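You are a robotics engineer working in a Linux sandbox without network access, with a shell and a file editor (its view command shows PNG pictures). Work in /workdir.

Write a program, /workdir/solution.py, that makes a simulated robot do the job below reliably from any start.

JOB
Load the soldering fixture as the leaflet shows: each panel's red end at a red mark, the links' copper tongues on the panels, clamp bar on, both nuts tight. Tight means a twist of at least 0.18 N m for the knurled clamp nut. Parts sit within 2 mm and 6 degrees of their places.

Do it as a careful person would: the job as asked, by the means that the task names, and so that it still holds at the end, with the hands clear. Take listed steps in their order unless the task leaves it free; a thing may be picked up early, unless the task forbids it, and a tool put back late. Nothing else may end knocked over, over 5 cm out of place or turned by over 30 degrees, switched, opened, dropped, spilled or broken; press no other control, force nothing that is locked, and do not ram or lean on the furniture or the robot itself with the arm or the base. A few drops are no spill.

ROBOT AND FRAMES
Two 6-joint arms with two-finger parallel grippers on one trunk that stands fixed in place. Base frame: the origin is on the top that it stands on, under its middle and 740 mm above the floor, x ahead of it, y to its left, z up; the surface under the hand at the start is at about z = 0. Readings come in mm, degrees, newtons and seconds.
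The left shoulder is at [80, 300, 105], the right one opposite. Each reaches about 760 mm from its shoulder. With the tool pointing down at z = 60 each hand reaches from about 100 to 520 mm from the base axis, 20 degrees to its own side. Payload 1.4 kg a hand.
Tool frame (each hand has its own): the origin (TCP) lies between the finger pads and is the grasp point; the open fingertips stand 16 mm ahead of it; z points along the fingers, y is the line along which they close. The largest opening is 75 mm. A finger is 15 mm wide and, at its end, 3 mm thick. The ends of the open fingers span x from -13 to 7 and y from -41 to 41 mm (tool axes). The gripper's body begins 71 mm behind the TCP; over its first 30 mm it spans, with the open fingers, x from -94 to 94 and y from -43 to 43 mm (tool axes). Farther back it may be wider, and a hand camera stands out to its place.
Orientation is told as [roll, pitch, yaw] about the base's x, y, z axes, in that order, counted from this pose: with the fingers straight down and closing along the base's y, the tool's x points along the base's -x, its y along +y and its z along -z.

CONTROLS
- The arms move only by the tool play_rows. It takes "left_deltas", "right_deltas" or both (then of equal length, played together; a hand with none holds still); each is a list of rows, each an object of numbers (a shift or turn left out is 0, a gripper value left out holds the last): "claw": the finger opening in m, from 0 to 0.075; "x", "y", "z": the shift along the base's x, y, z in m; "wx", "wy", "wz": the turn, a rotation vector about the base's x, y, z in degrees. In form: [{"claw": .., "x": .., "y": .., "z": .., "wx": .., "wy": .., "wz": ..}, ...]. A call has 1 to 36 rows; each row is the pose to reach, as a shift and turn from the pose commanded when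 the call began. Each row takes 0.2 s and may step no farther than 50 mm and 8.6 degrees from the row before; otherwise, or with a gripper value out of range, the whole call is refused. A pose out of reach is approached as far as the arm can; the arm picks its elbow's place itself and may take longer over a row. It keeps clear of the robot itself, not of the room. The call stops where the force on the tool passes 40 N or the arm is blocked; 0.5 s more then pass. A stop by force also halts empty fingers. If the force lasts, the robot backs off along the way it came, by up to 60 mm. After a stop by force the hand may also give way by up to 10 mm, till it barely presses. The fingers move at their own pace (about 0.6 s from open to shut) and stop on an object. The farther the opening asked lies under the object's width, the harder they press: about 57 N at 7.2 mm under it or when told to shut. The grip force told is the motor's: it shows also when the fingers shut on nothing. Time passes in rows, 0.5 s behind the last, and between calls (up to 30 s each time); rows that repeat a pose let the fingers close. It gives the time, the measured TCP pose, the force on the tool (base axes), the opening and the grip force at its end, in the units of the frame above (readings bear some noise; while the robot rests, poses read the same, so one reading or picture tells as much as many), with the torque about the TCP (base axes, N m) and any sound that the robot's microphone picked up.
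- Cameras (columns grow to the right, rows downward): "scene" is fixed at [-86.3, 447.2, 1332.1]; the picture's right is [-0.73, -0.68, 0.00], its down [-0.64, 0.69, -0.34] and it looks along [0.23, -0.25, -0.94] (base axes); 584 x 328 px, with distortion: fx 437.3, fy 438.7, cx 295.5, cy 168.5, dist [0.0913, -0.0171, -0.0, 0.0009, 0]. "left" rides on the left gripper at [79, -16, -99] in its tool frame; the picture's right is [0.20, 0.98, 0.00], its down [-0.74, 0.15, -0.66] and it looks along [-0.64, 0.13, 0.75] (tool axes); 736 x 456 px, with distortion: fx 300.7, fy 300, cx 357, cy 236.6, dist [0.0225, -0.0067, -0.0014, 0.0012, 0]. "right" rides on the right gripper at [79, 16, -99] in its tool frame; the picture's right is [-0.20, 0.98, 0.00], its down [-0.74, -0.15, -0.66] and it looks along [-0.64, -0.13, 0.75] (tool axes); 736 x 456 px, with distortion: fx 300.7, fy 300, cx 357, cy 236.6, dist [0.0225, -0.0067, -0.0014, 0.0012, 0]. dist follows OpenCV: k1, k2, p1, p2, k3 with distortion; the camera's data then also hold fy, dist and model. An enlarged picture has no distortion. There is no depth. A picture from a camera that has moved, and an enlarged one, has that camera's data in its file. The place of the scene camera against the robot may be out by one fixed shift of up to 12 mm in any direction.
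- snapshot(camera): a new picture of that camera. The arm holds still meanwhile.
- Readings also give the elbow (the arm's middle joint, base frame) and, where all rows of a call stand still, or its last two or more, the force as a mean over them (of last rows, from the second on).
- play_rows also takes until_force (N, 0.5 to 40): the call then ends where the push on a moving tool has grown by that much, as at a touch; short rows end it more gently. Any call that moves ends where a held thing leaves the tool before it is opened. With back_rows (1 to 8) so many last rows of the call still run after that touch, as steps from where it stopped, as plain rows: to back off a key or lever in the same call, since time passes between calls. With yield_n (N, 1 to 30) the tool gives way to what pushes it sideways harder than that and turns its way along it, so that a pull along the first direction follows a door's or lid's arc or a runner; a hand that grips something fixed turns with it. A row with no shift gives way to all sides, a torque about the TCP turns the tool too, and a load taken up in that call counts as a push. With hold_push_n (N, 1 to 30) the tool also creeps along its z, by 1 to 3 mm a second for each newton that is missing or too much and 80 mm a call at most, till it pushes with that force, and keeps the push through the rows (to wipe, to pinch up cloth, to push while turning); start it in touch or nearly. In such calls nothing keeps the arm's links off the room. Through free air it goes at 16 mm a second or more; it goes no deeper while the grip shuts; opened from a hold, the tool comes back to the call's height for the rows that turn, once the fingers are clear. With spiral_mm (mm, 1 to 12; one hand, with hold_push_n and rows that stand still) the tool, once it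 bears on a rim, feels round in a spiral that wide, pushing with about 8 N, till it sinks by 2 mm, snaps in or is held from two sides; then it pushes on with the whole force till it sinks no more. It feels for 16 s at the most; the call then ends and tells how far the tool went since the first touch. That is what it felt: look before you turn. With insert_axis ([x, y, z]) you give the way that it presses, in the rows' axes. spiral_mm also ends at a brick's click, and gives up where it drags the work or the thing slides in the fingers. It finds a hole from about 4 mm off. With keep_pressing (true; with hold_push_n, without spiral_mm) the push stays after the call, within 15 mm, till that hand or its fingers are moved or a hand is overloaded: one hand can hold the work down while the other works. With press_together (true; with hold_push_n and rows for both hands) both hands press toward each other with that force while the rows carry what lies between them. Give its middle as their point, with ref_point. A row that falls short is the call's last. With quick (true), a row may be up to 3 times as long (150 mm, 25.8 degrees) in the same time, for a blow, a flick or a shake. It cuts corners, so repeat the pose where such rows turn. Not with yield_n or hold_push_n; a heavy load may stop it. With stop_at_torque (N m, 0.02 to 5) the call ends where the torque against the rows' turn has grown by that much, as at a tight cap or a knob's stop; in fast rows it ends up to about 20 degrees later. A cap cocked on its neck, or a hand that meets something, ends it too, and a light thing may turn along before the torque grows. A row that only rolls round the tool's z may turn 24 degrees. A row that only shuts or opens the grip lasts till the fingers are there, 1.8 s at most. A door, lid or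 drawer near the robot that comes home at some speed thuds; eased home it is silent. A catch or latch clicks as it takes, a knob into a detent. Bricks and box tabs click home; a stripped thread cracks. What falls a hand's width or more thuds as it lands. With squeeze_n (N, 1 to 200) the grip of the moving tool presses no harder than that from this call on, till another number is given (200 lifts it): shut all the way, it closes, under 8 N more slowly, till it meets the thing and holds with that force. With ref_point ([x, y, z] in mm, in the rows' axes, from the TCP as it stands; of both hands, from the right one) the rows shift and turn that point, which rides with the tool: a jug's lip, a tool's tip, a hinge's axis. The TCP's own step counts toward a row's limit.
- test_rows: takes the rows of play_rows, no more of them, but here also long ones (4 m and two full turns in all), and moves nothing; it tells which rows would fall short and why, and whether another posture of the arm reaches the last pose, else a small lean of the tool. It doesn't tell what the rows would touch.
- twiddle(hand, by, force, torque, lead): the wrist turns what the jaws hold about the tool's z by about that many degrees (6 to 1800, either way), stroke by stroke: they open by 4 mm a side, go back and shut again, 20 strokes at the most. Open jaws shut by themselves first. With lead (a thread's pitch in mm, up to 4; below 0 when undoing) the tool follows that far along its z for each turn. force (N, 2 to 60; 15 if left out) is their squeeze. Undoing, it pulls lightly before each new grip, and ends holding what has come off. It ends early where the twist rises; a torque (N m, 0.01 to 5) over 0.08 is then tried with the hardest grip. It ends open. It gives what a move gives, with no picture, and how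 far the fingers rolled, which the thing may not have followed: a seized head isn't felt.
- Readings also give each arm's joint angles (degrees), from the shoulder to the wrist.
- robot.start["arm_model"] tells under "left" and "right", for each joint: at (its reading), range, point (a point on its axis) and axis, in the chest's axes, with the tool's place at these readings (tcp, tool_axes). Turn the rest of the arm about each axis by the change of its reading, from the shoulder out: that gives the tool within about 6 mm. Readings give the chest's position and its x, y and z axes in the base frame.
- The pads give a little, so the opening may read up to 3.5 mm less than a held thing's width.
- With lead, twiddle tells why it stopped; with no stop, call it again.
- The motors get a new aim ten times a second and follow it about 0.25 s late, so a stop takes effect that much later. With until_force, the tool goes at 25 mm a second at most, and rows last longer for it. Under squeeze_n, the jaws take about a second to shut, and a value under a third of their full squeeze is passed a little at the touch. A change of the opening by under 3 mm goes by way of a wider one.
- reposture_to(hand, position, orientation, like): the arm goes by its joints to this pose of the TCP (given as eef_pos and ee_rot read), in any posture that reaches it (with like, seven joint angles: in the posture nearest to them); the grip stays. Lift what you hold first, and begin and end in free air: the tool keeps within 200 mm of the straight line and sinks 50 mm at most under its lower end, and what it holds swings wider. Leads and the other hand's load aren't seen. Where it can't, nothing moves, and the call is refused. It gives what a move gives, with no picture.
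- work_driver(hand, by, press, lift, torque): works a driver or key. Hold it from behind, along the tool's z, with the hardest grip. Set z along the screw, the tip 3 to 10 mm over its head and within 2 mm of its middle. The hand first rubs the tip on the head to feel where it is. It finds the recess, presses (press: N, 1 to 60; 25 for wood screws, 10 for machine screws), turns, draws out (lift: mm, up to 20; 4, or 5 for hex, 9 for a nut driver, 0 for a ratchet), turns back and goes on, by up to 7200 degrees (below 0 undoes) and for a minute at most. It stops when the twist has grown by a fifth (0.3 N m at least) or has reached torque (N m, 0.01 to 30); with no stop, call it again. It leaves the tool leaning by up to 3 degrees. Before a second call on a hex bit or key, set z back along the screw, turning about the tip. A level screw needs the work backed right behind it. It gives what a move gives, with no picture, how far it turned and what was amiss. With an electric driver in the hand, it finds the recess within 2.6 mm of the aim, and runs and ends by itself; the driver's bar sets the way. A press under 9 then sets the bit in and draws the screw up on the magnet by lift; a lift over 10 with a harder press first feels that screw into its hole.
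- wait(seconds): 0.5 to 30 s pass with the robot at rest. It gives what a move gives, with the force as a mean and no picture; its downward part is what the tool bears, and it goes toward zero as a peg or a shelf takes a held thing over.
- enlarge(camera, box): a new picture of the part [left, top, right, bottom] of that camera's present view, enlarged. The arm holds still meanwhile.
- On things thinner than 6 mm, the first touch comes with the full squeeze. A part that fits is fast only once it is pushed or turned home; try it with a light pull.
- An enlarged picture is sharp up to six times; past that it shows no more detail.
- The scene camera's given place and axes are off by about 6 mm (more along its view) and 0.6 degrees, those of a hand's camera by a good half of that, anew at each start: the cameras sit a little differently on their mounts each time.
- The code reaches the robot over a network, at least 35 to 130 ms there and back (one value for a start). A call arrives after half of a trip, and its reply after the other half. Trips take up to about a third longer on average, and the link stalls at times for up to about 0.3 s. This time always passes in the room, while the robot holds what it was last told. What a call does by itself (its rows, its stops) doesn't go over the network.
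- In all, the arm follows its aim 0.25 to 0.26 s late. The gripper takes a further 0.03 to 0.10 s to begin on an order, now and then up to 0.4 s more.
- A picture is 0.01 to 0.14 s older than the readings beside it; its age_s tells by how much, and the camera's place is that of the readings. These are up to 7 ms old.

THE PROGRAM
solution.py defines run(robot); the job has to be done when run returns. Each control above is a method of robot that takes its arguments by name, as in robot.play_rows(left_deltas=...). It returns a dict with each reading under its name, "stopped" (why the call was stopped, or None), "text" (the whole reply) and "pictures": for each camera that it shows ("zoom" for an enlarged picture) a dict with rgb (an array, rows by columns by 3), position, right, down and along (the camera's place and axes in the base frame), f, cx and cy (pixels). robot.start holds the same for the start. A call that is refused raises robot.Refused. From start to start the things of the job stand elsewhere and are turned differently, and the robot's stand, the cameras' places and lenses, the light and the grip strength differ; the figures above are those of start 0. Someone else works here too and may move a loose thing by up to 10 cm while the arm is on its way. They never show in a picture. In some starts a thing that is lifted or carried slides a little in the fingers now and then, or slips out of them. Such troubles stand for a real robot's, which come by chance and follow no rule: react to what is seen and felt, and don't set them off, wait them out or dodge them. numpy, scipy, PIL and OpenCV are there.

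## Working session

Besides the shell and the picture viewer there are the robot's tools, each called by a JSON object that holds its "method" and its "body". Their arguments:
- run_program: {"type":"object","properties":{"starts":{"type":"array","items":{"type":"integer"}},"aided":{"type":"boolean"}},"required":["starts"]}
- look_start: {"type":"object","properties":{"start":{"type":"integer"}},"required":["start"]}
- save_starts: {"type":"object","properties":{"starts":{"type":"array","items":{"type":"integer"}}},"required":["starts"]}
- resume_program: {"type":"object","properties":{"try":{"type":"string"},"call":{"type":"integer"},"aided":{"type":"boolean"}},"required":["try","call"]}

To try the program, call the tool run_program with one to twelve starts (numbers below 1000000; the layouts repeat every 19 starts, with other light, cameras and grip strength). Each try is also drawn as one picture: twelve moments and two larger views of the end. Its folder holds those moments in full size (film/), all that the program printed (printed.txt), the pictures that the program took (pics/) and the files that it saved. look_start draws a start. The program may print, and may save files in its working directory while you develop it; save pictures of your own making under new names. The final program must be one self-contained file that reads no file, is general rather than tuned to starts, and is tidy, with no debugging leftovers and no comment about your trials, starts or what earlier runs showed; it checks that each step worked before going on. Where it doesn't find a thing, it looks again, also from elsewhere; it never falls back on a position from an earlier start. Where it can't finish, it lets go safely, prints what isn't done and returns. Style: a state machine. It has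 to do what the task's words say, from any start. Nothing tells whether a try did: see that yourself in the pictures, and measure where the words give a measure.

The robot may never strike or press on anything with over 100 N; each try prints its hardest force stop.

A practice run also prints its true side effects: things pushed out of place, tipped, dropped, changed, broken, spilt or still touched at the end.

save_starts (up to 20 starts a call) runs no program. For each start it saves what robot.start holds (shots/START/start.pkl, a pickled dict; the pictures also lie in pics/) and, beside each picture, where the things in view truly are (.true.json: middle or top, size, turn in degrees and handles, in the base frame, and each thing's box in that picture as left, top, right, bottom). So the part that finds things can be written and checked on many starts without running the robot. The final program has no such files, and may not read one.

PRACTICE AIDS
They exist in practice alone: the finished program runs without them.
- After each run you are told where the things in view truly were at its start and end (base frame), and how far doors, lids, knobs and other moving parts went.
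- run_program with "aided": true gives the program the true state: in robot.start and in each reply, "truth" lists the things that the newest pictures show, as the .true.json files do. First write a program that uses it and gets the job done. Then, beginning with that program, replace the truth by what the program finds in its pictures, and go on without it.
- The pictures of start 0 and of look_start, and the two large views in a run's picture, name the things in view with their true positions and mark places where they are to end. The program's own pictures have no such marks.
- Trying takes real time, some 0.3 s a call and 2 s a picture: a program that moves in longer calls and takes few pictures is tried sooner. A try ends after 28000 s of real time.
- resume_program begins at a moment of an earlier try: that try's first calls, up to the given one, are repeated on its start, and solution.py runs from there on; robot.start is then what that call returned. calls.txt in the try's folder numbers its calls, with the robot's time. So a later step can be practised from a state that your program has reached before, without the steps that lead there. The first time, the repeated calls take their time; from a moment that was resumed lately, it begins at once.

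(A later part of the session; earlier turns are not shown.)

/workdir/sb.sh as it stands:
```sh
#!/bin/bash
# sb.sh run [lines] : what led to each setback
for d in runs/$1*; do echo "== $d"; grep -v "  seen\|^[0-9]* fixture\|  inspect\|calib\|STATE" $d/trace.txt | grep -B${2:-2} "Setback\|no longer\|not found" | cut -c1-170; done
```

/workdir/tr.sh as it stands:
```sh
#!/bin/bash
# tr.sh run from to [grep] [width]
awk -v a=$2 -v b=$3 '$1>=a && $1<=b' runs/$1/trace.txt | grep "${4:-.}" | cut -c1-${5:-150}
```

{"method": "run_program", "body": {"starts": [65,66,67,68,69,70,71,72,73,74,75,76]}}

```text
start 65: the program ran to its end; ended at 787 s after 672 calls; force stops 0; side effects: none; picture: runs/059_start65/film.png
truly, at the start (base frame, mm): red-tipped solar panel middle [119.0, 128.0, 17.0], turned -86.0 degrees; red-tipped solar panel middle [125.0, 36.0, 17.0], turned 94.0 degrees; red-tipped solar panel middle [183.0, 133.0, 17.0], turned 94.0 degrees; red-tipped solar panel middle [189.0, 41.0, 17.0], turned -86.0 degrees; red-tipped solar panel middle [250.0, 91.0, 17.0], turned -86.0 degrees; tab link middle [153.0, -440.0, 15.0], turned -87.0 degrees; tab link middle [332.0, -650.0, 11.0], turned 162.0 degrees; tab link middle [202.0, -457.0, 15.0], turned -72.0 degrees; tab link middle [214.0, -542.0, 15.0], turned -87.0 degrees; clamp bar middle [372.0, -149.0, 6.0], turned -94.0 degrees; knurled clamp nut middle [297.0, -468.0, 12.0], turned 126.0 degrees; knurled clamp nut middle [403.0, -515.0, 8.0], turned -14.0 degrees; leaflet middle [555.0, -147.0, 133.0], turned -79.0 degrees; black parts tray middle [214.0, -489.0, 5.0], turned -87.0 degrees; panel rest middle [186.0, 87.0, 8.0], turned -86.0 degrees
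truly, at the end (base frame, mm): red-tipped solar panel middle [262.0, -248.0, 22.0], turned 180.0 degrees; red-tipped solar panel middle [262.0, -306.0, 22.0], turned 0.0 degrees; red-tipped solar panel middle [262.0, -190.0, 22.0], turned 0.0 degrees; red-tipped solar panel middle [262.0, -132.0, 22.0], turned 180.0 degrees; red-tipped solar panel middle [262.0, -74.0, 22.0], turned 0.0 degrees; tab link middle [227.0, -277.0, 23.0], turned 90.0 degrees; tab link middle [228.0, -161.0, 23.0], turned 90.0 degrees; tab link middle [296.0, -219.0, 23.0], turned -90.0 degrees; clamp bar middle [263.0, -191.0, 29.0], turned -90.0 degrees; knurled clamp nut middle [262.0, -32.0, 43.0], turned -127.0 degrees; knurled clamp nut middle [262.0, -348.0, 43.0], turned 27.0 degrees; black parts tray middle [214.0, -489.0, 5.0], turned -87.0 degrees; panel rest middle [186.0, 87.0, 8.0], turned -86.0 degrees
The fixture is loaded and both nuts are tight.
real s 1305 cpu 93 calls 672

start 66: the program ran to its end; ended at 1011 s after 893 calls; force stops 0; side effects: none; picture: runs/059_start66/film.png
truly, at the start (base frame, mm): red-tipped solar panel middle [273.0, 257.0, 17.0], turned -91.0 degrees; red-tipped solar panel middle [272.0, 165.0, 17.0], turned 89.0 degrees; red-tipped solar panel middle [337.0, 257.0, 17.0], turned 89.0 degrees; red-tipped solar panel middle [336.0, 165.0, 17.0], turned -91.0 degrees; red-tipped solar panel middle [401.0, 210.0, 17.0], turned -91.0 degrees; tab link middle [177.0, -347.0, 15.0], turned -94.0 degrees; tab link middle [169.0, -452.0, 15.0], turned -94.0 degrees; tab link middle [283.0, -337.0, 15.0], turned -9.0 degrees; tab link middle [204.0, -501.0, 16.0], turned 86.0 degrees; clamp bar middle [368.0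, -188.0, 6.0], turned 90.0 degrees; knurled clamp nut middle [377.0, -415.0, 8.0], turned 28.0 degrees; knurled clamp nut middle [303.0, -510.0, 12.0], turned -5.0 degrees; panel rest middle [337.0, 211.0, 8.0], turned -91.0 degrees; leaflet middle [540.0, -123.0, 133.0], turned -93.0 degrees; black parts tray middle [230.0, -404.0, 5.0], turned -94.0 degrees
truly, at the end (base frame, mm): red-tipped solar panel middle [262.0, -90.0, 22.0], turned 0.0 degrees; red-tipped solar panel middle [262.0, -206.0, 22.0], turned 0.0 degrees; red-tipped solar panel middle [262.0, -32.0, 22.0], turned -180.0 degrees; red-tipped solar panel middle [262.0, -148.0, 22.0], turned -180.0 degrees; red-tipped solar panel middle [262.0, 26.0, 22.0], turned 0.0 degrees; tab link middle [297.0, -3.0, 23.0], turned -90.0 degrees; tab link middle [228.0, -61.0, 23.0], turned 90.0 degrees; tab link middle [297.0, -119.0, 23.0], turned -90.0 degrees; tab link middle [227.0, -177.0, 23.0], turned 90.0 degrees; clamp bar middle [262.0, -89.0, 29.0], turned 90.0 degrees; knurled clamp nut middle [262.0, 68.0, 43.0], turned 129.0 degrees; knurled clamp nut middle [262.0, -248.0, 43.0], turned -61.0 degrees; black parts tray middle [229.0, -407.0, 5.0], turned -95.0 degrees; panel rest middle [337.0, 211.0, 8.0], turned -91.0 degrees
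Setback with the link between panels 4 and 5: the part does not lie under the hand as it seemed to.
The fixture is loaded and both nuts are tight.
real s 1673 cpu 129 calls 893

start 67: the program ran to its end; ended at 811 s after 735 calls; force stops 0; side effects: none; picture: runs/059_start67/film.png
truly, at the start (base frame, mm): red-tipped solar panel middle [115.0, 156.0, 17.0], turned -97.0 degrees; red-tipped solar panel middle [103.0, 65.0, 17.0], turned 83.0 degrees; red-tipped solar panel middle [178.0, 148.0, 17.0], turned 83.0 degrees; red-tipped solar panel middle [166.0, 57.0, 17.0], turned -97.0 degrees; red-tipped solar panel middle [236.0, 94.0, 17.0], turned -97.0 degrees; tab link middle [136.0, -537.0, 11.0], turned 168.0 degrees; tab link middle [202.0, -603.0, 15.0], turned -99.0 degrees; tab link middle [273.0, -508.0, 15.0], turned -99.0 degrees; tab link middle [256.0, -612.0, 15.0], turned -99.0 degrees; clamp bar middle [435.0, -185.0, 6.0], turned 95.0 degrees; knurled clamp nut middle [323.0, -572.0, 12.0], turned 178.0 degrees; knurled clamp nut middle [280.0, -688.0, 9.0], turned -121.0 degrees; leaflet middle [586.0, -199.0, 133.0], turned -87.0 degrees; black parts tray middle [267.0, -560.0, 5.0], turned -99.0 degrees; panel rest middle [172.0, 102.0, 8.0], turned -97.0 degrees
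truly, at the end (base frame, mm): red-tipped solar panel middle [262.0, -248.0, 22.0], turned -180.0 degrees; red-tipped solar panel middle [262.0, -306.0, 22.0], turned 0.0 degrees; red-tipped solar panel middle [262.0, -190.0, 22.0], turned 0.0 degrees; red-tipped solar panel middle [262.0, -132.0, 22.0], turned 179.0 degrees; red-tipped solar panel middle [262.0, -74.0, 22.0], turned 0.0 degrees; tab link middle [297.0, -103.0, 23.0], turned -90.0 degrees; tab link middle [228.0, -277.0, 23.0], turned 90.0 degrees; tab link middle [228.0, -161.0, 23.0], turned 90.0 degrees; tab link middle [296.0, -219.0, 23.0], turned -90.0 degrees; clamp bar middle [262.0, -191.0, 29.0], turned 90.0 degrees; knurled clamp nut middle [262.0, -32.0, 43.0], turned -175.0 degrees; knurled clamp nut middle [262.0, -348.0, 43.0], turned 123.0 degrees; black parts tray middle [267.0, -560.0, 5.0], turned -99.0 degrees; panel rest middle [172.0, 102.0, 8.0], turned -97.0 degrees; leaflet middle [586.0, -199.0, 133.0], turned -87.0 degrees
The fixture is loaded and both nuts are tight.
real s 1334 cpu 101 calls 735

start 68: the program ran to its end; ended at 848 s after 767 calls; force stops 0; side effects: none; picture: runs/059_start68/film.png
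truly, at the start (base frame, mm): red-tipped solar panel middle [187.0, 208.0, 17.0], turned -92.0 degrees; red-tipped solar panel middle [184.0, 116.0, 17.0], turned 88.0 degrees; red-tipped solar panel middle [251.0, 205.0, 17.0], turned 88.0 degrees; red-tipped solar panel middle [248.0, 113.0, 17.0], turned -92.0 degrees; red-tipped solar panel middle [313.0, 157.0, 17.0], turned -92.0 degrees; tab link middle [154.0, -449.0, 15.0], turned -102.0 degrees; tab link middle [131.0, -552.0, 15.0], turned -102.0 degrees; tab link middle [208.0, -460.0, 15.0], turned -102.0 degrees; tab link middle [185.0, -564.0, 15.0], turned -102.0 degrees; clamp bar middle [348.0, -202.0, 6.0], turned 91.0 degrees; knurled clamp nut middle [319.0, -412.0, 9.0], turned -129.0 degrees; knurled clamp nut middle [451.0, -407.0, 8.0], turned -14.0 degrees; leaflet middle [559.0, -131.0, 133.0], turned -92.0 degrees; panel rest middle [249.0, 159.0, 8.0], turned -92.0 degrees; black parts tray middle [199.0, -513.0, 5.0], turned -102.0 degrees
truly, at the end (base frame, mm): red-tipped solar panel middle [262.0, -74.0, 22.0], turned 0.0 degrees; red-tipped solar panel middle [262.0, -306.0, 22.0], turned 0.0 degrees; red-tipped solar panel middle [262.0, -190.0, 22.0], turned 0.0 degrees; red-tipped solar panel middle [262.0, -248.0, 22.0], turned -180.0 degrees; red-tipped solar panel middle [262.0, -132.0, 22.0], turned 180.0 degrees; tab link middle [227.0, -161.0, 23.0], turned 90.0 degrees; tab link middle [227.0, -277.0, 23.0], turned 90.0 degrees; tab link middle [297.0, -103.0, 23.0], turned -91.0 degrees; tab link middle [296.0, -219.0, 23.0], turned -90.0 degrees; clamp bar middle [262.0, -190.0, 29.0], turned 90.0 degrees; knurled clamp nut middle [262.0, -32.0, 43.0], turned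 -167.0 degrees; knurled clamp nut middle [262.0, -348.0, 43.0], turned 20.0 degrees; black parts tray middle [199.0, -513.0, 5.0], turned -102.0 degrees; panel rest middle [249.0, 159.0, 8.0], turned -92.0 degrees
The fixture is loaded and both nuts are tight.
real s 1427 cpu 129 calls 767

start 69: the program ran to its end; ended at 764 s after 583 calls; force stops 0; side effects: none; picture: runs/059_start69/film.png
truly, at the start (base frame, mm): red-tipped solar panel middle [218.0, 309.0, 17.0], turned -106.0 degrees; red-tipped solar panel middle [194.0, 221.0, 17.0], turned 74.0 degrees; red-tipped solar panel middle [280.0, 292.0, 17.0], turned 74.0 degrees; red-tipped solar panel middle [255.0, 204.0, 17.0], turned -106.0 degrees; red-tipped solar panel middle [329.0, 231.0, 17.0], turned -106.0 degrees; tab link middle [218.0, -378.0, 15.0], turned -111.0 degrees; tab link middle [180.0, -477.0, 15.0], turned -111.0 degrees; tab link middle [269.0, -398.0, 15.0], turned -111.0 degrees; tab link middle [231.0, -497.0, 15.0], turned -111.0 degrees; clamp bar middle [396.0, -84.0, 6.0], turned -110.0 degrees; knurled clamp nut middle [369.0, -285.0, 8.0], turned 164.0 degrees; knurled clamp nut middle [315.0, -512.0, 12.0], turned 37.0 degrees; panel rest middle [268.0, 248.0, 8.0], turned -106.0 degrees; black parts tray middle [253.0, -448.0, 5.0], turned -111.0 degrees; leaflet middle [591.0, -58.0, 133.0], turned -90.0 degrees
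truly, at the end (base frame, mm): red-tipped solar panel middle [262.0, -32.0, 22.0], turned 180.0 degrees; red-tipped solar panel middle [262.0, -206.0, 22.0], turned 0.0 degrees; red-tipped solar panel middle [262.0, 26.0, 22.0], turned 0.0 degrees; red-tipped solar panel middle [262.0, -148.0, 22.0], turned 180.0 degrees; red-tipped solar panel middle [262.0, -90.0, 22.0], turned 0.0 degrees; tab link middle [297.0, -3.0, 23.0], turned -90.0 degrees; tab link middle [227.0, -61.0, 23.0], turned 90.0 degrees; tab link middle [228.0, -177.0, 23.0], turned 90.0 degrees; tab link middle [296.0, -119.0, 23.0], turned -90.0 degrees; clamp bar middle [262.0, -91.0, 29.0], turned -90.0 degrees; knurled clamp nut middle [262.0, -248.0, 43.0], turned 60.0 degrees; knurled clamp nut middle [262.0, 68.0, 43.0], turned 62.0 degrees; black parts tray middle [253.0, -448.0, 5.0], turned -111.0 degrees; panel rest middle [268.0, 248.0, 8.0], turned -106.0 degrees
The fixture is loaded and both nuts are tight.
real s 1259 cpu 94 calls 583

start 70: the program ran to its end; ended at 857 s after 932 calls; force stops 0; side effects: none; picture: runs/059_start70/film.png
truly, at the start (base frame, mm): red-tipped solar panel middle [252.0, 362.0, 17.0], turned -55.0 degrees; red-tipped solar panel middle [304.0, 286.0, 17.0], turned 125.0 degrees; red-tipped solar panel middle [304.0, 398.0, 17.0], turned 125.0 degrees; red-tipped solar panel middle [357.0, 323.0, 17.0], turned -55.0 degrees; red-tipped solar panel middle [383.0, 397.0, 17.0], turned -55.0 degrees; tab link middle [182.0, -292.0, 15.0], turned -96.0 degrees; tab link middle [228.0, -439.0, 15.0], turned 165.0 degrees; tab link middle [237.0, -298.0, 15.0], turned -96.0 degrees; clamp bar middle [364.0, -28.0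, 6.0], turned 80.0 degrees; knurled clamp nut middle [449.0, -226.0, 8.0], turned 75.0 degrees; knurled clamp nut middle [433.0, -350.0, 8.0], turned -1.0 degrees; panel rest middle [330.0, 361.0, 8.0], turned -55.0 degrees; black parts tray middle [234.0, -351.0, 5.0], turned -96.0 degrees; leaflet middle [589.0, 29.0, 133.0], turned -92.0 degrees
truly, at the end (base frame, mm): red-tipped solar panel middle [262.0, 126.0, 22.0], turned 0.0 degrees; red-tipped solar panel middle [262.0, -48.0, 22.0], turned 180.0 degrees; red-tipped solar panel middle [262.0, 68.0, 22.0], turned 180.0 degrees; red-tipped solar panel middle [262.0, 10.0, 22.0], turned 0.0 degrees; red-tipped solar panel middle [262.0, -106.0, 22.0], turned 0.0 degrees; tab link middle [297.0, -19.0, 23.0], turned -90.0 degrees; tab link middle [297.0, 97.0, 23.0], turned -90.0 degrees; tab link middle [228.0, -77.0, 23.0], turned 90.0 degrees; tab link middle [228.0, 39.0, 23.0], turned 90.0 degrees; clamp bar middle [263.0, 10.0, 29.0], turned 90.0 degrees; knurled clamp nut middle [262.0, 168.0, 43.0], turned 98.0 degrees; knurled clamp nut middle [262.0, -148.0, 43.0], turned 85.0 degrees; black parts tray middle [234.0, -351.0, 5.0], turned -96.0 degrees; panel rest middle [330.0, 361.0, 8.0], turned -55.0 degrees
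The fixture is loaded and both nuts are tight.
real s 1472 cpu 126 calls 932

start 71: the program ran to its end; ended at 840 s after 701 calls; force stops 0; side effects: none; picture: runs/059_start71/film.png
truly, at the start (base frame, mm): red-tipped solar panel middle [237.0, 240.0, 17.0], turned -115.0 degrees; red-tipped solar panel middle [198.0, 156.0, 17.0], turned 65.0 degrees; red-tipped solar panel middle [295.0, 213.0, 17.0], turned 65.0 degrees; red-tipped solar panel middle [256.0, 130.0, 17.0], turned -115.0 degrees; red-tipped solar panel middle [334.0, 145.0, 17.0], turned -115.0 degrees; tab link middle [127.0, -494.0, 15.0], turned -85.0 degrees; tab link middle [166.0, -586.0, 15.0], turned 171.0 degrees; tab link middle [217.0, -472.0, 15.0], turned -52.0 degrees; tab link middle [347.0, -582.0, 11.0], turned -174.0 degrees; clamp bar middle [356.0, -219.0, 6.0], turned -84.0 degrees; knurled clamp nut middle [345.0, -459.0, 8.0], turned -7.0 degrees; knurled clamp nut middle [430.0, -570.0, 8.0], turned 51.0 degrees; black parts tray middle [189.0, -542.0, 5.0], turned -85.0 degrees; panel rest middle [276.0, 171.0, 8.0], turned -115.0 degrees
truly, at the end (base frame, mm): red-tipped solar panel middle [262.0, -190.0, 21.0], turned 0.0 degrees; red-tipped solar panel middle [262.0, -306.0, 21.0], turned 0.0 degrees; red-tipped solar panel middle [262.0, -74.0, 22.0], turned 0.0 degrees; red-tipped solar panel middle [262.0, -248.0, 21.0], turned -180.0 degrees; red-tipped solar panel middle [262.0, -132.0, 22.0], turned -180.0 degrees; tab link middle [227.0, -277.0, 23.0], turned 90.0 degrees; tab link middle [296.0, -219.0, 23.0], turned -90.0 degrees; tab link middle [228.0, -161.0, 23.0], turned 90.0 degrees; tab link middle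 [297.0, -103.0, 23.0], turned -90.0 degrees; clamp bar middle [262.0, -190.0, 29.0], turned -90.0 degrees; knurled clamp nut middle [262.0, -32.0, 43.0], turned 9.0 degrees; knurled clamp nut middle [262.0, -348.0, 43.0], turned -77.0 degrees; black parts tray middle [189.0, -542.0, 5.0], turned -85.0 degrees; panel rest middle [276.0, 171.0, 8.0], turned -115.0 degrees; leaflet middle [546.0, -218.0, 133.0], turned -96.0 degrees
The fixture is loaded and both nuts are tight.
real s 1415 cpu 128 calls 701

start 72: the program ran to its end; ended at 773 s after 769 calls; force stops 0; side effects: none; picture: runs/059_start72/film.png
truly, at the start (base frame, mm): red-tipped solar panel middle [217.0, 354.0, 17.0], turned -88.0 degrees; red-tipped solar panel middle [220.0, 262.0, 17.0], turned 92.0 degrees; red-tipped solar panel middle [281.0, 356.0, 17.0], turned 92.0 degrees; red-tipped solar panel middle [284.0, 264.0, 17.0], turned -88.0 degrees; red-tipped solar panel middle [346.0, 312.0, 17.0], turned -88.0 degrees; tab link middle [252.0, -321.0, 15.0], turned 91.0 degrees; tab link middle [171.0, -235.0, 11.0], turned -31.0 degrees; tab link middle [326.0, -282.0, 15.0], turned -88.0 degrees; tab link middle [329.0, -387.0, 15.0], turned -88.0 degrees; clamp bar middle [396.0, 31.0, 6.0], turned 80.0 degrees; knurled clamp nut middle [376.0, -183.0, 8.0], turned -44.0 degrees; knurled clamp nut middle [398.0, -333.0, 12.0], turned -2.0 degrees; black parts tray middle [329.0, -334.0, 5.0], turned -88.0 degrees; panel rest middle [283.0, 310.0, 8.0], turned -88.0 degrees; leaflet middle [576.0, -100.0, 133.0], turned -86.0 degrees
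truly, at the end (base frame, mm): red-tipped solar panel middle [262.0, 10.0, 22.0], turned 0.0 degrees; red-tipped solar panel middle [262.0, 68.0, 22.0], turned 180.0 degrees; red-tipped solar panel middle [262.0, -106.0, 22.0], turned 0.0 degrees; red-tipped solar panel middle [262.0, 126.0, 22.0], turned 0.0 degrees; red-tipped solar panel middle [262.0, -48.0, 22.0], turned 180.0 degrees; tab link middle [227.0, 39.0, 23.0], turned 90.0 degrees; tab link middle [227.0, -77.0, 23.0], turned 90.0 degrees; tab link middle [296.0, 97.0, 23.0], turned -90.0 degrees; tab link middle [297.0, -19.0, 23.0], turned -90.0 degrees; clamp bar middle [262.0, 10.0, 29.0], turned 90.0 degrees; knurled clamp nut middle [262.0, -148.0, 43.0], turned -124.0 degrees; knurled clamp nut middle [262.0, 168.0, 43.0], turned -64.0 degrees; black parts tray middle [329.0, -334.0, 5.0], turned -88.0 degrees; panel rest middle [283.0, 310.0, 8.0], turned -88.0 degrees
The fixture is loaded and both nuts are tight.
real s 1283 cpu 98 calls 769

start 73: the program ran to its end; ended at 952 s after 850 calls; force stops 0; side effects: none; picture: runs/059_start73/film.png
truly, at the start (base frame, mm): red-tipped solar panel middle [227.0, 239.0, 17.0], turned -118.0 degrees; red-tipped solar panel middle [183.0, 158.0, 17.0], turned 62.0 degrees; red-tipped solar panel middle [284.0, 209.0, 17.0], turned 62.0 degrees; red-tipped solar panel middle [240.0, 128.0, 17.0], turned -118.0 degrees; red-tipped solar panel middle [318.0, 138.0, 17.0], turned -118.0 degrees; tab link middle [146.0, -439.0, 16.0], turned -90.0 degrees; tab link middle [149.0, -585.0, 15.0], turned -90.0 degrees; tab link middle [208.0, -472.0, 15.0], turned 31.0 degrees; tab link middle [244.0, -593.0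, 15.0], turned 26.0 degrees; clamp bar middle [414.0, -186.0, 6.0], turned 102.0 degrees; knurled clamp nut middle [404.0, -436.0, 8.0], turned 158.0 degrees; knurled clamp nut middle [349.0, -431.0, 8.0], turned -50.0 degrees; panel rest middle [262.0, 168.0, 8.0], turned -118.0 degrees; leaflet middle [596.0, -190.0, 133.0], turned -90.0 degrees; black parts tray middle [207.0, -532.0, 5.0], turned -90.0 degrees
truly, at the end (base frame, mm): red-tipped solar panel middle [262.0, -132.0, 22.0], turned -180.0 degrees; red-tipped solar panel middle [262.0, -306.0, 22.0], turned 0.0 degrees; red-tipped solar panel middle [262.0, -74.0, 22.0], turned 0.0 degrees; red-tipped solar panel middle [262.0, -248.0, 22.0], turned -180.0 degrees; red-tipped solar panel middle [262.0, -190.0, 22.0], turned 0.0 degrees; tab link middle [228.0, -277.0, 23.0], turned 90.0 degrees; tab link middle [228.0, -161.0, 23.0], turned 90.0 degrees; tab link middle [296.0, -219.0, 23.0], turned -90.0 degrees; clamp bar middle [263.0, -190.0, 29.0], turned 90.0 degrees; knurled clamp nut middle [262.0, -348.0, 43.0], turned -160.0 degrees; knurled clamp nut middle [262.0, -32.0, 43.0], turned -118.0 degrees; black parts tray middle [211.0, -522.0, 5.0], turned -86.0 degrees; panel rest middle [262.0, 168.0, 8.0], turned -118.0 degrees
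Setback with the link between panels 3 and 4: the part is not where it was.
The fixture is loaded and both nuts are tight.
real s 1533 cpu 99 calls 850

start 74: the program ran to its end; ended at 791 s after 549 calls; force stops 0; side effects: none; picture: runs/059_start74/film.png
truly, at the start (base frame, mm): red-tipped solar panel middle [321.0, 181.0, 17.0], turned -94.0 degrees; red-tipped solar panel middle [315.0, 89.0, 17.0], turned 86.0 degrees; red-tipped solar panel middle [385.0, 177.0, 17.0], turned 86.0 degrees; red-tipped solar panel middle [379.0, 85.0, 17.0], turned -94.0 degrees; red-tipped solar panel middle [446.0, 127.0, 17.0], turned -94.0 degrees; tab link middle [221.0, -495.0, 15.0], turned -17.0 degrees; tab link middle [178.0, -585.0, 15.0], turned -96.0 degrees; tab link middle [365.0, -377.0, 11.0], turned -14.0 degrees; tab link middle [242.0, -620.0, 15.0], turned 136.0 degrees; clamp bar middle [400.0, -163.0, 6.0], turned -97.0 degrees; knurled clamp nut middle [322.0, -476.0, 12.0], turned 73.0 degrees; knurled clamp nut middle [450.0, -521.0, 8.0], turned 173.0 degrees; leaflet middle [569.0, -205.0, 133.0], turned -96.0 degrees; panel rest middle [382.0, 131.0, 8.0], turned -94.0 degrees; black parts tray middle [240.0, -538.0, 5.0], turned -96.0 degrees
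truly, at the end (base frame, mm): red-tipped solar panel middle [262.0, -74.0, 22.0], turned 0.0 degrees; red-tipped solar panel middle [262.0, -190.0, 22.0], turned 0.0 degrees; red-tipped solar panel middle [262.0, -132.0, 22.0], turned -180.0 degrees; red-tipped solar panel middle [262.0, -248.0, 22.0], turned -180.0 degrees; red-tipped solar panel middle [262.0, -306.0, 22.0], turned 0.0 degrees; tab link middle [228.0, -161.0, 23.0], turned 90.0 degrees; tab link middle [228.0, -277.0, 23.0], turned 90.0 degrees; tab link middle [297.0, -219.0, 23.0], turned -90.0 degrees; tab link middle [297.0, -103.0, 23.0], turned -90.0 degrees; clamp bar middle [263.0, -191.0, 29.0], turned -90.0 degrees; knurled clamp nut middle [262.0, -348.0, 43.0], turned 23.0 degrees; knurled clamp nut middle [262.0, -32.0, 43.0], turned 108.0 degrees; black parts tray middle [240.0, -538.0, 5.0], turned -96.0 degrees; panel rest middle [382.0, 131.0, 8.0], turned -94.0 degrees; leaflet middle [569.0, -205.0, 133.0], turned -96.0 degrees
The fixture is loaded and both nuts are tight.
real s 1248 cpu 93 calls 549

start 75: the program ran to its end; ended at 804 s after 558 calls; force stops 0; side effects: none; picture: runs/059_start75/film.png
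truly, at the start (base frame, mm): red-tipped solar panel middle [263.0, 354.0, 17.0], turned -64.0 degrees; red-tipped solar panel middle [303.0, 272.0, 17.0], turned 116.0 degrees; red-tipped solar panel middle [320.0, 383.0, 17.0], turned 116.0 degrees; red-tipped solar panel middle [361.0, 300.0, 17.0], turned -64.0 degrees; red-tipped solar panel middle [398.0, 370.0, 17.0], turned -64.0 degrees; tab link middle [248.0, -243.0, 15.0], turned -104.0 degrees; tab link middle [302.0, -257.0, 15.0], turned -104.0 degrees; tab link middle [292.0, -380.0, 15.0], turned 16.0 degrees; clamp bar middle [424.0, 27.0, 6.0], turned -95.0 degrees; knurled clamp nut middle [449.0, -236.0, 8.0], turned 103.0 degrees; knurled clamp nut middle [359.0, -385.0, 12.0], turned 88.0 degrees; panel rest middle [340.0, 341.0, 8.0], turned -64.0 degrees; black parts tray middle [291.0, -309.0, 5.0], turned -104.0 degrees; leaflet middle [589.0, -10.0, 133.0], turned -92.0 degrees
truly, at the end (base frame, mm): red-tipped solar panel middle [262.0, 126.0, 22.0], turned 0.0 degrees; red-tipped solar panel middle [262.0, -48.0, 22.0], turned 180.0 degrees; red-tipped solar panel middle [262.0, 68.0, 22.0], turned 180.0 degrees; red-tipped solar panel middle [262.0, 10.0, 22.0], turned 0.0 degrees; red-tipped solar panel middle [262.0, -106.0, 22.0], turned 0.0 degrees; tab link middle [227.0, -77.0, 23.0], turned 90.0 degrees; tab link middle [297.0, -19.0, 23.0], turned -90.0 degrees; tab link middle [297.0, 97.0, 23.0], turned -90.0 degrees; tab link middle [228.0, 39.0, 23.0], turned 90.0 degrees; clamp bar middle [262.0, 11.0, 29.0], turned -90.0 degrees; knurled clamp nut middle [262.0, 168.0, 43.0], turned -54.0 degrees; knurled clamp nut middle [262.0, -148.0, 43.0], turned -172.0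 degrees; panel rest middle [340.0, 341.0, 8.0], turned -64.0 degrees; black parts tray middle [291.0, -309.0, 5.0], turned -104.0 degrees
The fixture is loaded and both nuts are tight.
real s 1314 cpu 109 calls 558

start 76: the program ran to its end; ended at 802 s after 675 calls; force stops 0; side effects: none; picture: runs/059_start76/film.png
truly, at the start (base frame, mm): red-tipped solar panel middle [200.0, 389.0, 17.0], turned -91.0 degrees; red-tipped solar panel middle [198.0, 297.0, 17.0], turned 89.0 degrees; red-tipped solar panel middle [264.0, 388.0, 17.0], turned 89.0 degrees; red-tipped solar panel middle [262.0, 296.0, 17.0], turned -91.0 degrees; red-tipped solar panel middle [327.0, 341.0, 17.0], turned -91.0 degrees; tab link middle [104.0, -30.0, 11.0], turned -92.0 degrees; tab link middle [137.0, -188.0, 11.0], turned 110.0 degrees; tab link middle [289.0, -180.0, 15.0], turned -174.0 degrees; tab link middle [306.0, -321.0, 15.0], turned -95.0 degrees; clamp bar middle [394.0, 85.0, 6.0], turned 93.0 degrees; knurled clamp nut middle [369.0, -176.0, 12.0], turned 41.0 degrees; knurled clamp nut middle [352.0, -354.0, 12.0], turned 58.0 degrees; black parts tray middle [314.0, -268.0, 5.0], turned -95.0 degrees; panel rest middle [263.0, 342.0, 8.0], turned -91.0 degrees; leaflet middle [596.0, 60.0, 133.0], turned -90.0 degrees
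truly, at the end (base frame, mm): red-tipped solar panel middle [262.0, 2.0, 22.0], turned 180.0 degrees; red-tipped solar panel middle [262.0, 118.0, 22.0], turned 180.0 degrees; red-tipped solar panel middle [262.0, -56.0, 22.0], turned 0.0 degrees; red-tipped solar panel middle [262.0, 176.0, 22.0], turned 0.0 degrees; red-tipped solar panel middle [262.0, 60.0, 22.0], turned 0.0 degrees; tab link middle [297.0, 147.0, 23.0], turned -90.0 degrees; tab link middle [228.0, 89.0, 23.0], turned 90.0 degrees; tab link middle [296.0, 31.0, 23.0], turned -90.0 degrees; tab link middle [227.0, -27.0, 23.0], turned 90.0 degrees; clamp bar middle [263.0, 61.0, 29.0], turned 90.0 degrees; knurled clamp nut middle [262.0, 218.0, 43.0], turned -21.0 degrees; knurled clamp nut middle [262.0, -98.0, 43.0], turned -4.0 degrees; panel rest middle [263.0, 342.0, 8.0], turned -91.0 degrees; black parts tray middle [314.0, -268.0, 5.0], turned -95.0 degrees
The fixture is loaded and both nuts are tight.
real s 1274 cpu 98 calls 675
```

```bash
cd /workdir; ls runs/059_start65 runs/059_start65/film | head -40; ./sb.sh 059_start66 6; ./sb.sh 059_start73 6
```

```text
runs/059_start65:
calls.txt
ck.pkl
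film
film.png
log.pkl
pics
printed.txt
solution.py
start.pkl
trace.txt

runs/059_start65/film:
00_0s.png
01_45s.png
02_73s.png
03_112s.png
04_142s.png
05_200s.png
06_249s.png
07_352s.png
08_435s.png
09_603s.png
10_706s.png
11_787s.png
== runs/059_start66
521 rocked [2. 2.1 2.2 1.8 2. 2. ] [ 0. 0. 14.2] [0.7 0.5 3.3]
524   back 0.14 [-1.4 -2.3 21.9] [-0.8 0.2 3.1]
527 pregrasp v526 (195.1 -505.6 6.4 y-92.6 t9.4) sh0.84 n100 m62 d[ 1.4 -0.6 -1. -2.5 -1.4 0.9]
536 rocked [2.2 2.4 2.4 2.8 2.3 2.5] [-5.9 -0.9 18.7] [-0.3 2.1 2.1]
539   back 0.04 [-3.9 -0.8 15.4] [0.2 1.3 2.5]
542 pregrasp v541 (195.6 -503.7 7.9 y85.7 t7.0) sh0.76 n94 m35 d[ -1.6 0.3 1.8 2.9 -4.1 178.2]
542 PRINT Setback with the link between panels 4 and 5: the part does not lie under the hand as it seemed to.
== runs/059_start73
197 held v196 (303.2 -102.4 19.1 y90.2 t0.3) sh0.99 n75 m73 d[ 0.2 -0.1 -0.3 0. -0.3 0.1]
197 push [ 0.6 0.1 6.9 0. -0.1 0.4] 6.00 [ 0.2 -0.5 1.3]
199 held v198 (303.2 -102.9 12.4 y90.1 t0.5) sh0.95 n70 m62 d[-0.1 0. 0.1 0. 0.1 0. ]
199 push [0.4 0.2 0.1 0.3 0.1 0.4] -1.50 [-1. -0.3 2. ]
202 verify v201 (302.0 -102.5 12.6 y90.2 t0.3) sh0.97 n98 m92 d[ 0.3 0. 0.2 -0.2 -0.1 0.1]
223 plan link between panels 3 and 4 right (241.1 -585.3 6.0 y-154.3 t0.8)->(302.8 -218.5 12.0 y90.0 t0.0) lean0 True c1
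227 PRINT Setback with the link between panels 3 and 4: the part is not where it was.
```

View /workdir/runs/059_start65/film.png

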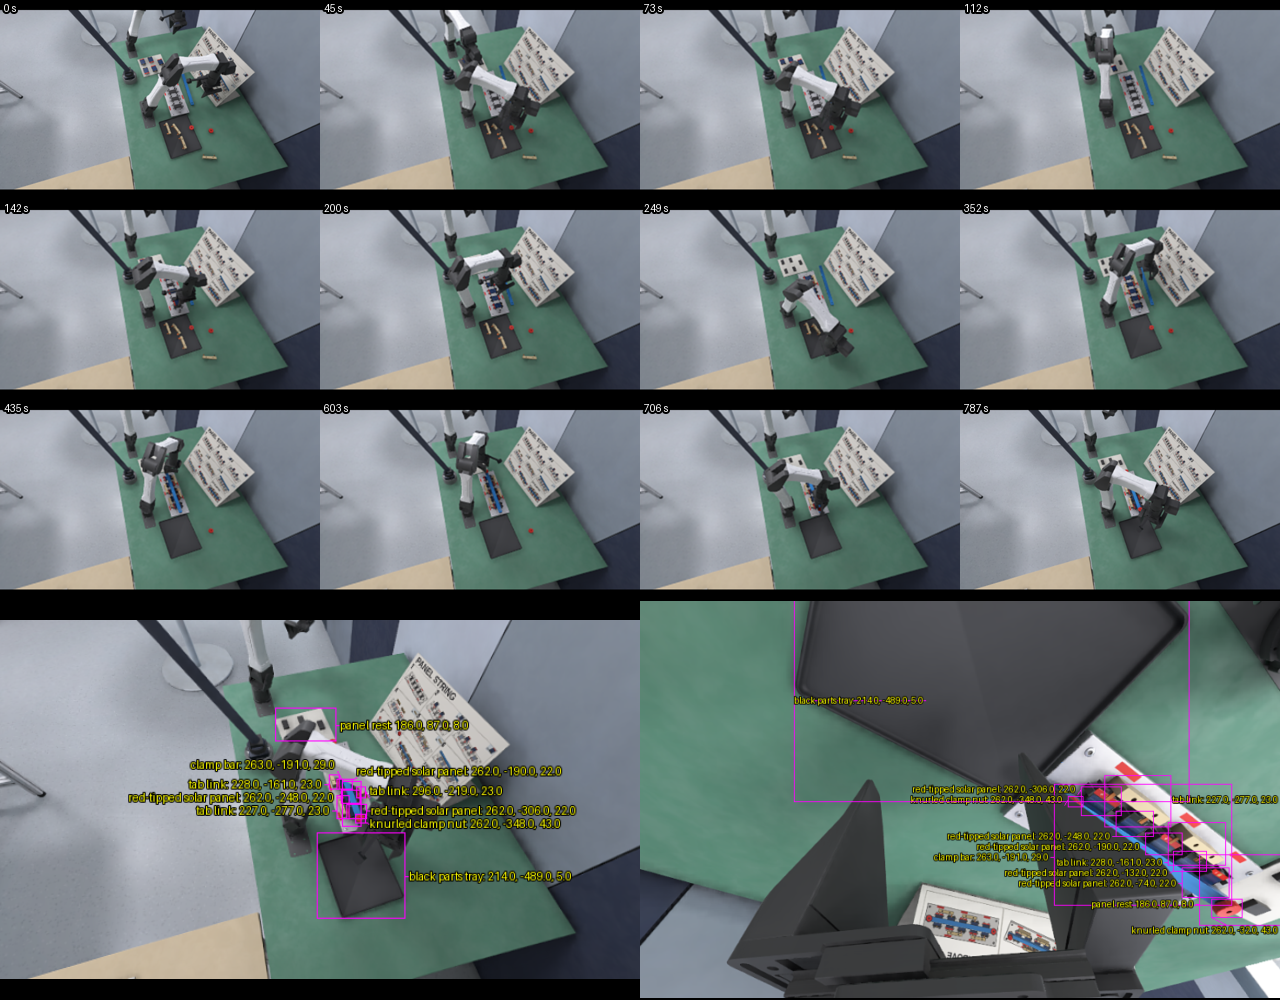

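```bash
cd /workdir && for s in 65 73; do tail -14 runs/059_start$s/trace.txt | cut -c1-160; done; ./tr.sh 059_start73 220 260 "." 150 | grep -v "fixture\|calib" | head -40; cat show.py
```

```text
668 verify v667 (261.0 -347.9 35.0 y-0.4 t0.3) sh0.98 n51 m49 d[-0.2 0. 0.4 0. -0.2 -0.1]
668 STATE INSPECT
670 fixture v669 (262.2 -189.2 0.1 y-0.1 t0.1) sh0.94 n946 m822 d[-0.8 0.3 0.1 -0. 0. 0.2]
670   inspect link between panels 1 and 2 v669 (302.7 -102.5 12.2 y89.9 t0.3) sh0.88 n90 m65 d[-0.3 -0.7 0.2 0.3 -0.1 -0. ]
670   inspect link between panels 3 and 4 v669 (302.1 -218.5 12.3 y89.8 t0.2) sh0.94 n111 m96 d[-0.3 -0.3 0.2 -0. -0.3 -0.1]
670   inspect link between panels 2 and 3 v669 (222.5 -160.1 12.1 y-90.3 t0.2) sh0.99 n76 m74 d[ 0. 0. -0.1 0.2 0.1 -0.2]
670   inspect link between panels 4 and 5 v669 (222.3 -275.7 12.2 y-90.1 t0.5) sh1.00 n83 m82 d[-0.4 -0.1 -0. 0.4 -0.3 0. ]
670   inspect nut beside panel 1 v669 (262.3 -31.2 35.0 y-0.1 t0.1) sh1.00 n37 m37 d[-0.1 -0. -0.1 0.2 -0.1 0. ]
670   inspect nut beside panel 5 v669 (261.9 -347.0 35.1 y-0.1 t0.2) sh1.00 n54 m54 d[-0.1 0.2 -0.1 -0.2 -0.1 0. ]
670 unchecked []
670 STATE CHOOSE
670 STATE FINISH
672 PRINT The fixture is loaded and both nuts are tight.
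672 PRINT real s 1305 cpu 93 calls 672
845 verify v844 (261.3 -348.3 35.0 y-0.1 t0.1) sh0.96 n50 m46 d[-0.1 -0. -0. 0.1 -0.1 0. ]
845 STATE INSPECT
848 fixture v847 (261.6 -188.5 -0.5 y0.1 t0.2) sh0.97 n970 m906 d[-0.9 1.2 -0.5 0.2 -0.2 0.2]
848   inspect link between panels 1 and 2 v847 (301.2 -101.3 12.1 y90.1 t0.3) sh0.99 n122 m120 d[ 0.2 -0.1 0.2 -0.1 0.2 0.1]
848   inspect link between panels 3 and 4 v847 (301.5 -217.3 11.5 y90.2 t0.1) sh0.96 n81 m75 d[ 0.2 -0.2 -0. 0. 0.2 0.1]
848   inspect link between panels 2 and 3 v847 (222.0 -159.6 11.5 y-90.0 t0.3) sh0.92 n71 m59 d[-0. 0.2 0.1 0.1 -0.1 -0.1]
848   inspect link between panels 4 and 5 v847 (222.1 -275.6 11.1 y-89.8 t0.3) sh1.00 n63 m63 d[-0. 0.2 -0. 0. 0. 0.1]
848   inspect nut beside panel 1 v847 (261.4 -30.6 35.0 y0.1 t0.2) sh1.00 n53 m53 d[0.1 0. 0. 0. 0. 0. ]
848   inspect nut beside panel 5 v847 (261.7 -346.6 34.1 y0.1 t0.2) sh1.00 n41 m41 d[-0. -0. 0.1 -0.2 -0.1 -0. ]
848 unchecked []
848 STATE CHOOSE
848 STATE FINISH
850 PRINT The fixture is loaded and both nuts are tight.
850 PRINT real s 1533 cpu 99 calls 850
223 plan link between panels 3 and 4 right (241.1 -585.3 6.0 y-154.3 t0.8)->(302.8 -218.5 12.0 y90.0 t0.0) lean0 True c1
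223 STATE APPROACH
227   seen link v226 (212.1 -527.0 6.5 y-152.5 t1.7) sh1.00 n128 m126
227   seen link v226 (156.6 -584.0 8.4 y88.8 t0.7) sh1.00 n86 m84
227   seen link v226 (150.4 -439.5 5.2 y89.9 t0.2) sh0.97 n77 m72
227 PRINT Setback with the link between panels 3 and 4: the part is not where it was.
227 STATE RECOVER
230   seen link v229 (202.7 -509.2 5.4 y-157.7 t0.6) sh0.99 n138 m133
230   seen link v229 (156.5 -584.4 8.1 y88.6 t0.7) sh0.99 n84 m80
230   seen link v229 (150.5 -439.8 4.9 y89.9 t0.1) sh0.99 n77 m74
230 STATE CHOOSE
251 plan link between panels 3 and 4 right (202.7 -509.2 5.4 y-157.7 t0.6)->(302.8 -218.5 12.0 y90.0 t0.0) lean0 True c1
251 STATE APPROACH
253   seen link v252 (203.3 -508.8 5.6 y-157.6 t1.9) sh1.00 n95 m94
253   seen link v252 (151.8 -439.8 6.0 y90.0 t0.4) sh0.97 n72 m68
253   seen link v252 (156.7 -582.9 8.8 y89.6 t0.3) sh1.00 n47 m47
254 approach [0.5 0.4 0.2] right (203.3 -508.8 5.6 y-157.6 t1.9)->(302.8 -218.5 12.0 y90.0 t0.0) lean0 True c1
254 STATE GRASP
256 pregrasp v255 (202.9 -508.8 5.4 y-157.5 t1.3) sh0.99 n114 m112 d[ 0.4 -0.1 -0.2 -0.7 0. 0.1]
257 at grasp [-0.5 -0.1 -0.5 0.5 0.3 -0.2] [-0.4 0.6 1. ]
258 closed 11.20 [-0.5 -1.5 2.1 0. 0.2 -0.3] [-0.4 -0.1 -0.3] 38.40
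260 follows 0 0 3164
260 STATE CARRY
# show.py run cols scale [w] n... : views with their fits
from dev import *
a=sys.argv[1:];run,cols,sc=a[0],int(a[1]),float(a[2]);mode=a[3] if not a[3].isdigit() else 'p'
st,log=load(run+'*');ims=[]
for n in map(int,[x for x in a[3:] if x.isdigit()]):
    e=log[n];v=getview(e);im=draw(v,[],sc)
    for tag,pose,args,vp in e[4]:
        if not args or mode=='r': continue
        sh=shp(args[0])
        if mode=='w': wire(v,sh,pose,sc,im)
        else:
            o=Outline(v,sh,pose,v.fingers+[(shp(s),inverse(vp)@p) for s,p in args[3] if s],5)
            if not len(o): continue
            ed,nr,f=o.search(v,pose,3);px=o.project(v,pose)[0];m=f&(abs(np.sum((ed-px)*nr,1))<1.5)
            for p,k in zip(px,m): cv2.circle(im,tuple(int(round(x)) for x in ((p+.5)*sc-.5)),1,(0,255,0) if k else (255,0,255),-1)
    cv2.putText(im,f'{n} {v.side}',(3,12),0,.45,(0,255,255));ims.append(im)
H=max(i.shape[0] for i in ims);W=max(i.shape[1] for i in ims)
out=np.zeros((H*-(-len(ims)//cols),W*cols,3),np.uint8)
for k,i in enumerate(ims): out[k//cols*H:][:i.shape[0],k%cols*W:][:,:i.shape[1]]=i
cv2.imwrite('view/m.png',out)
```

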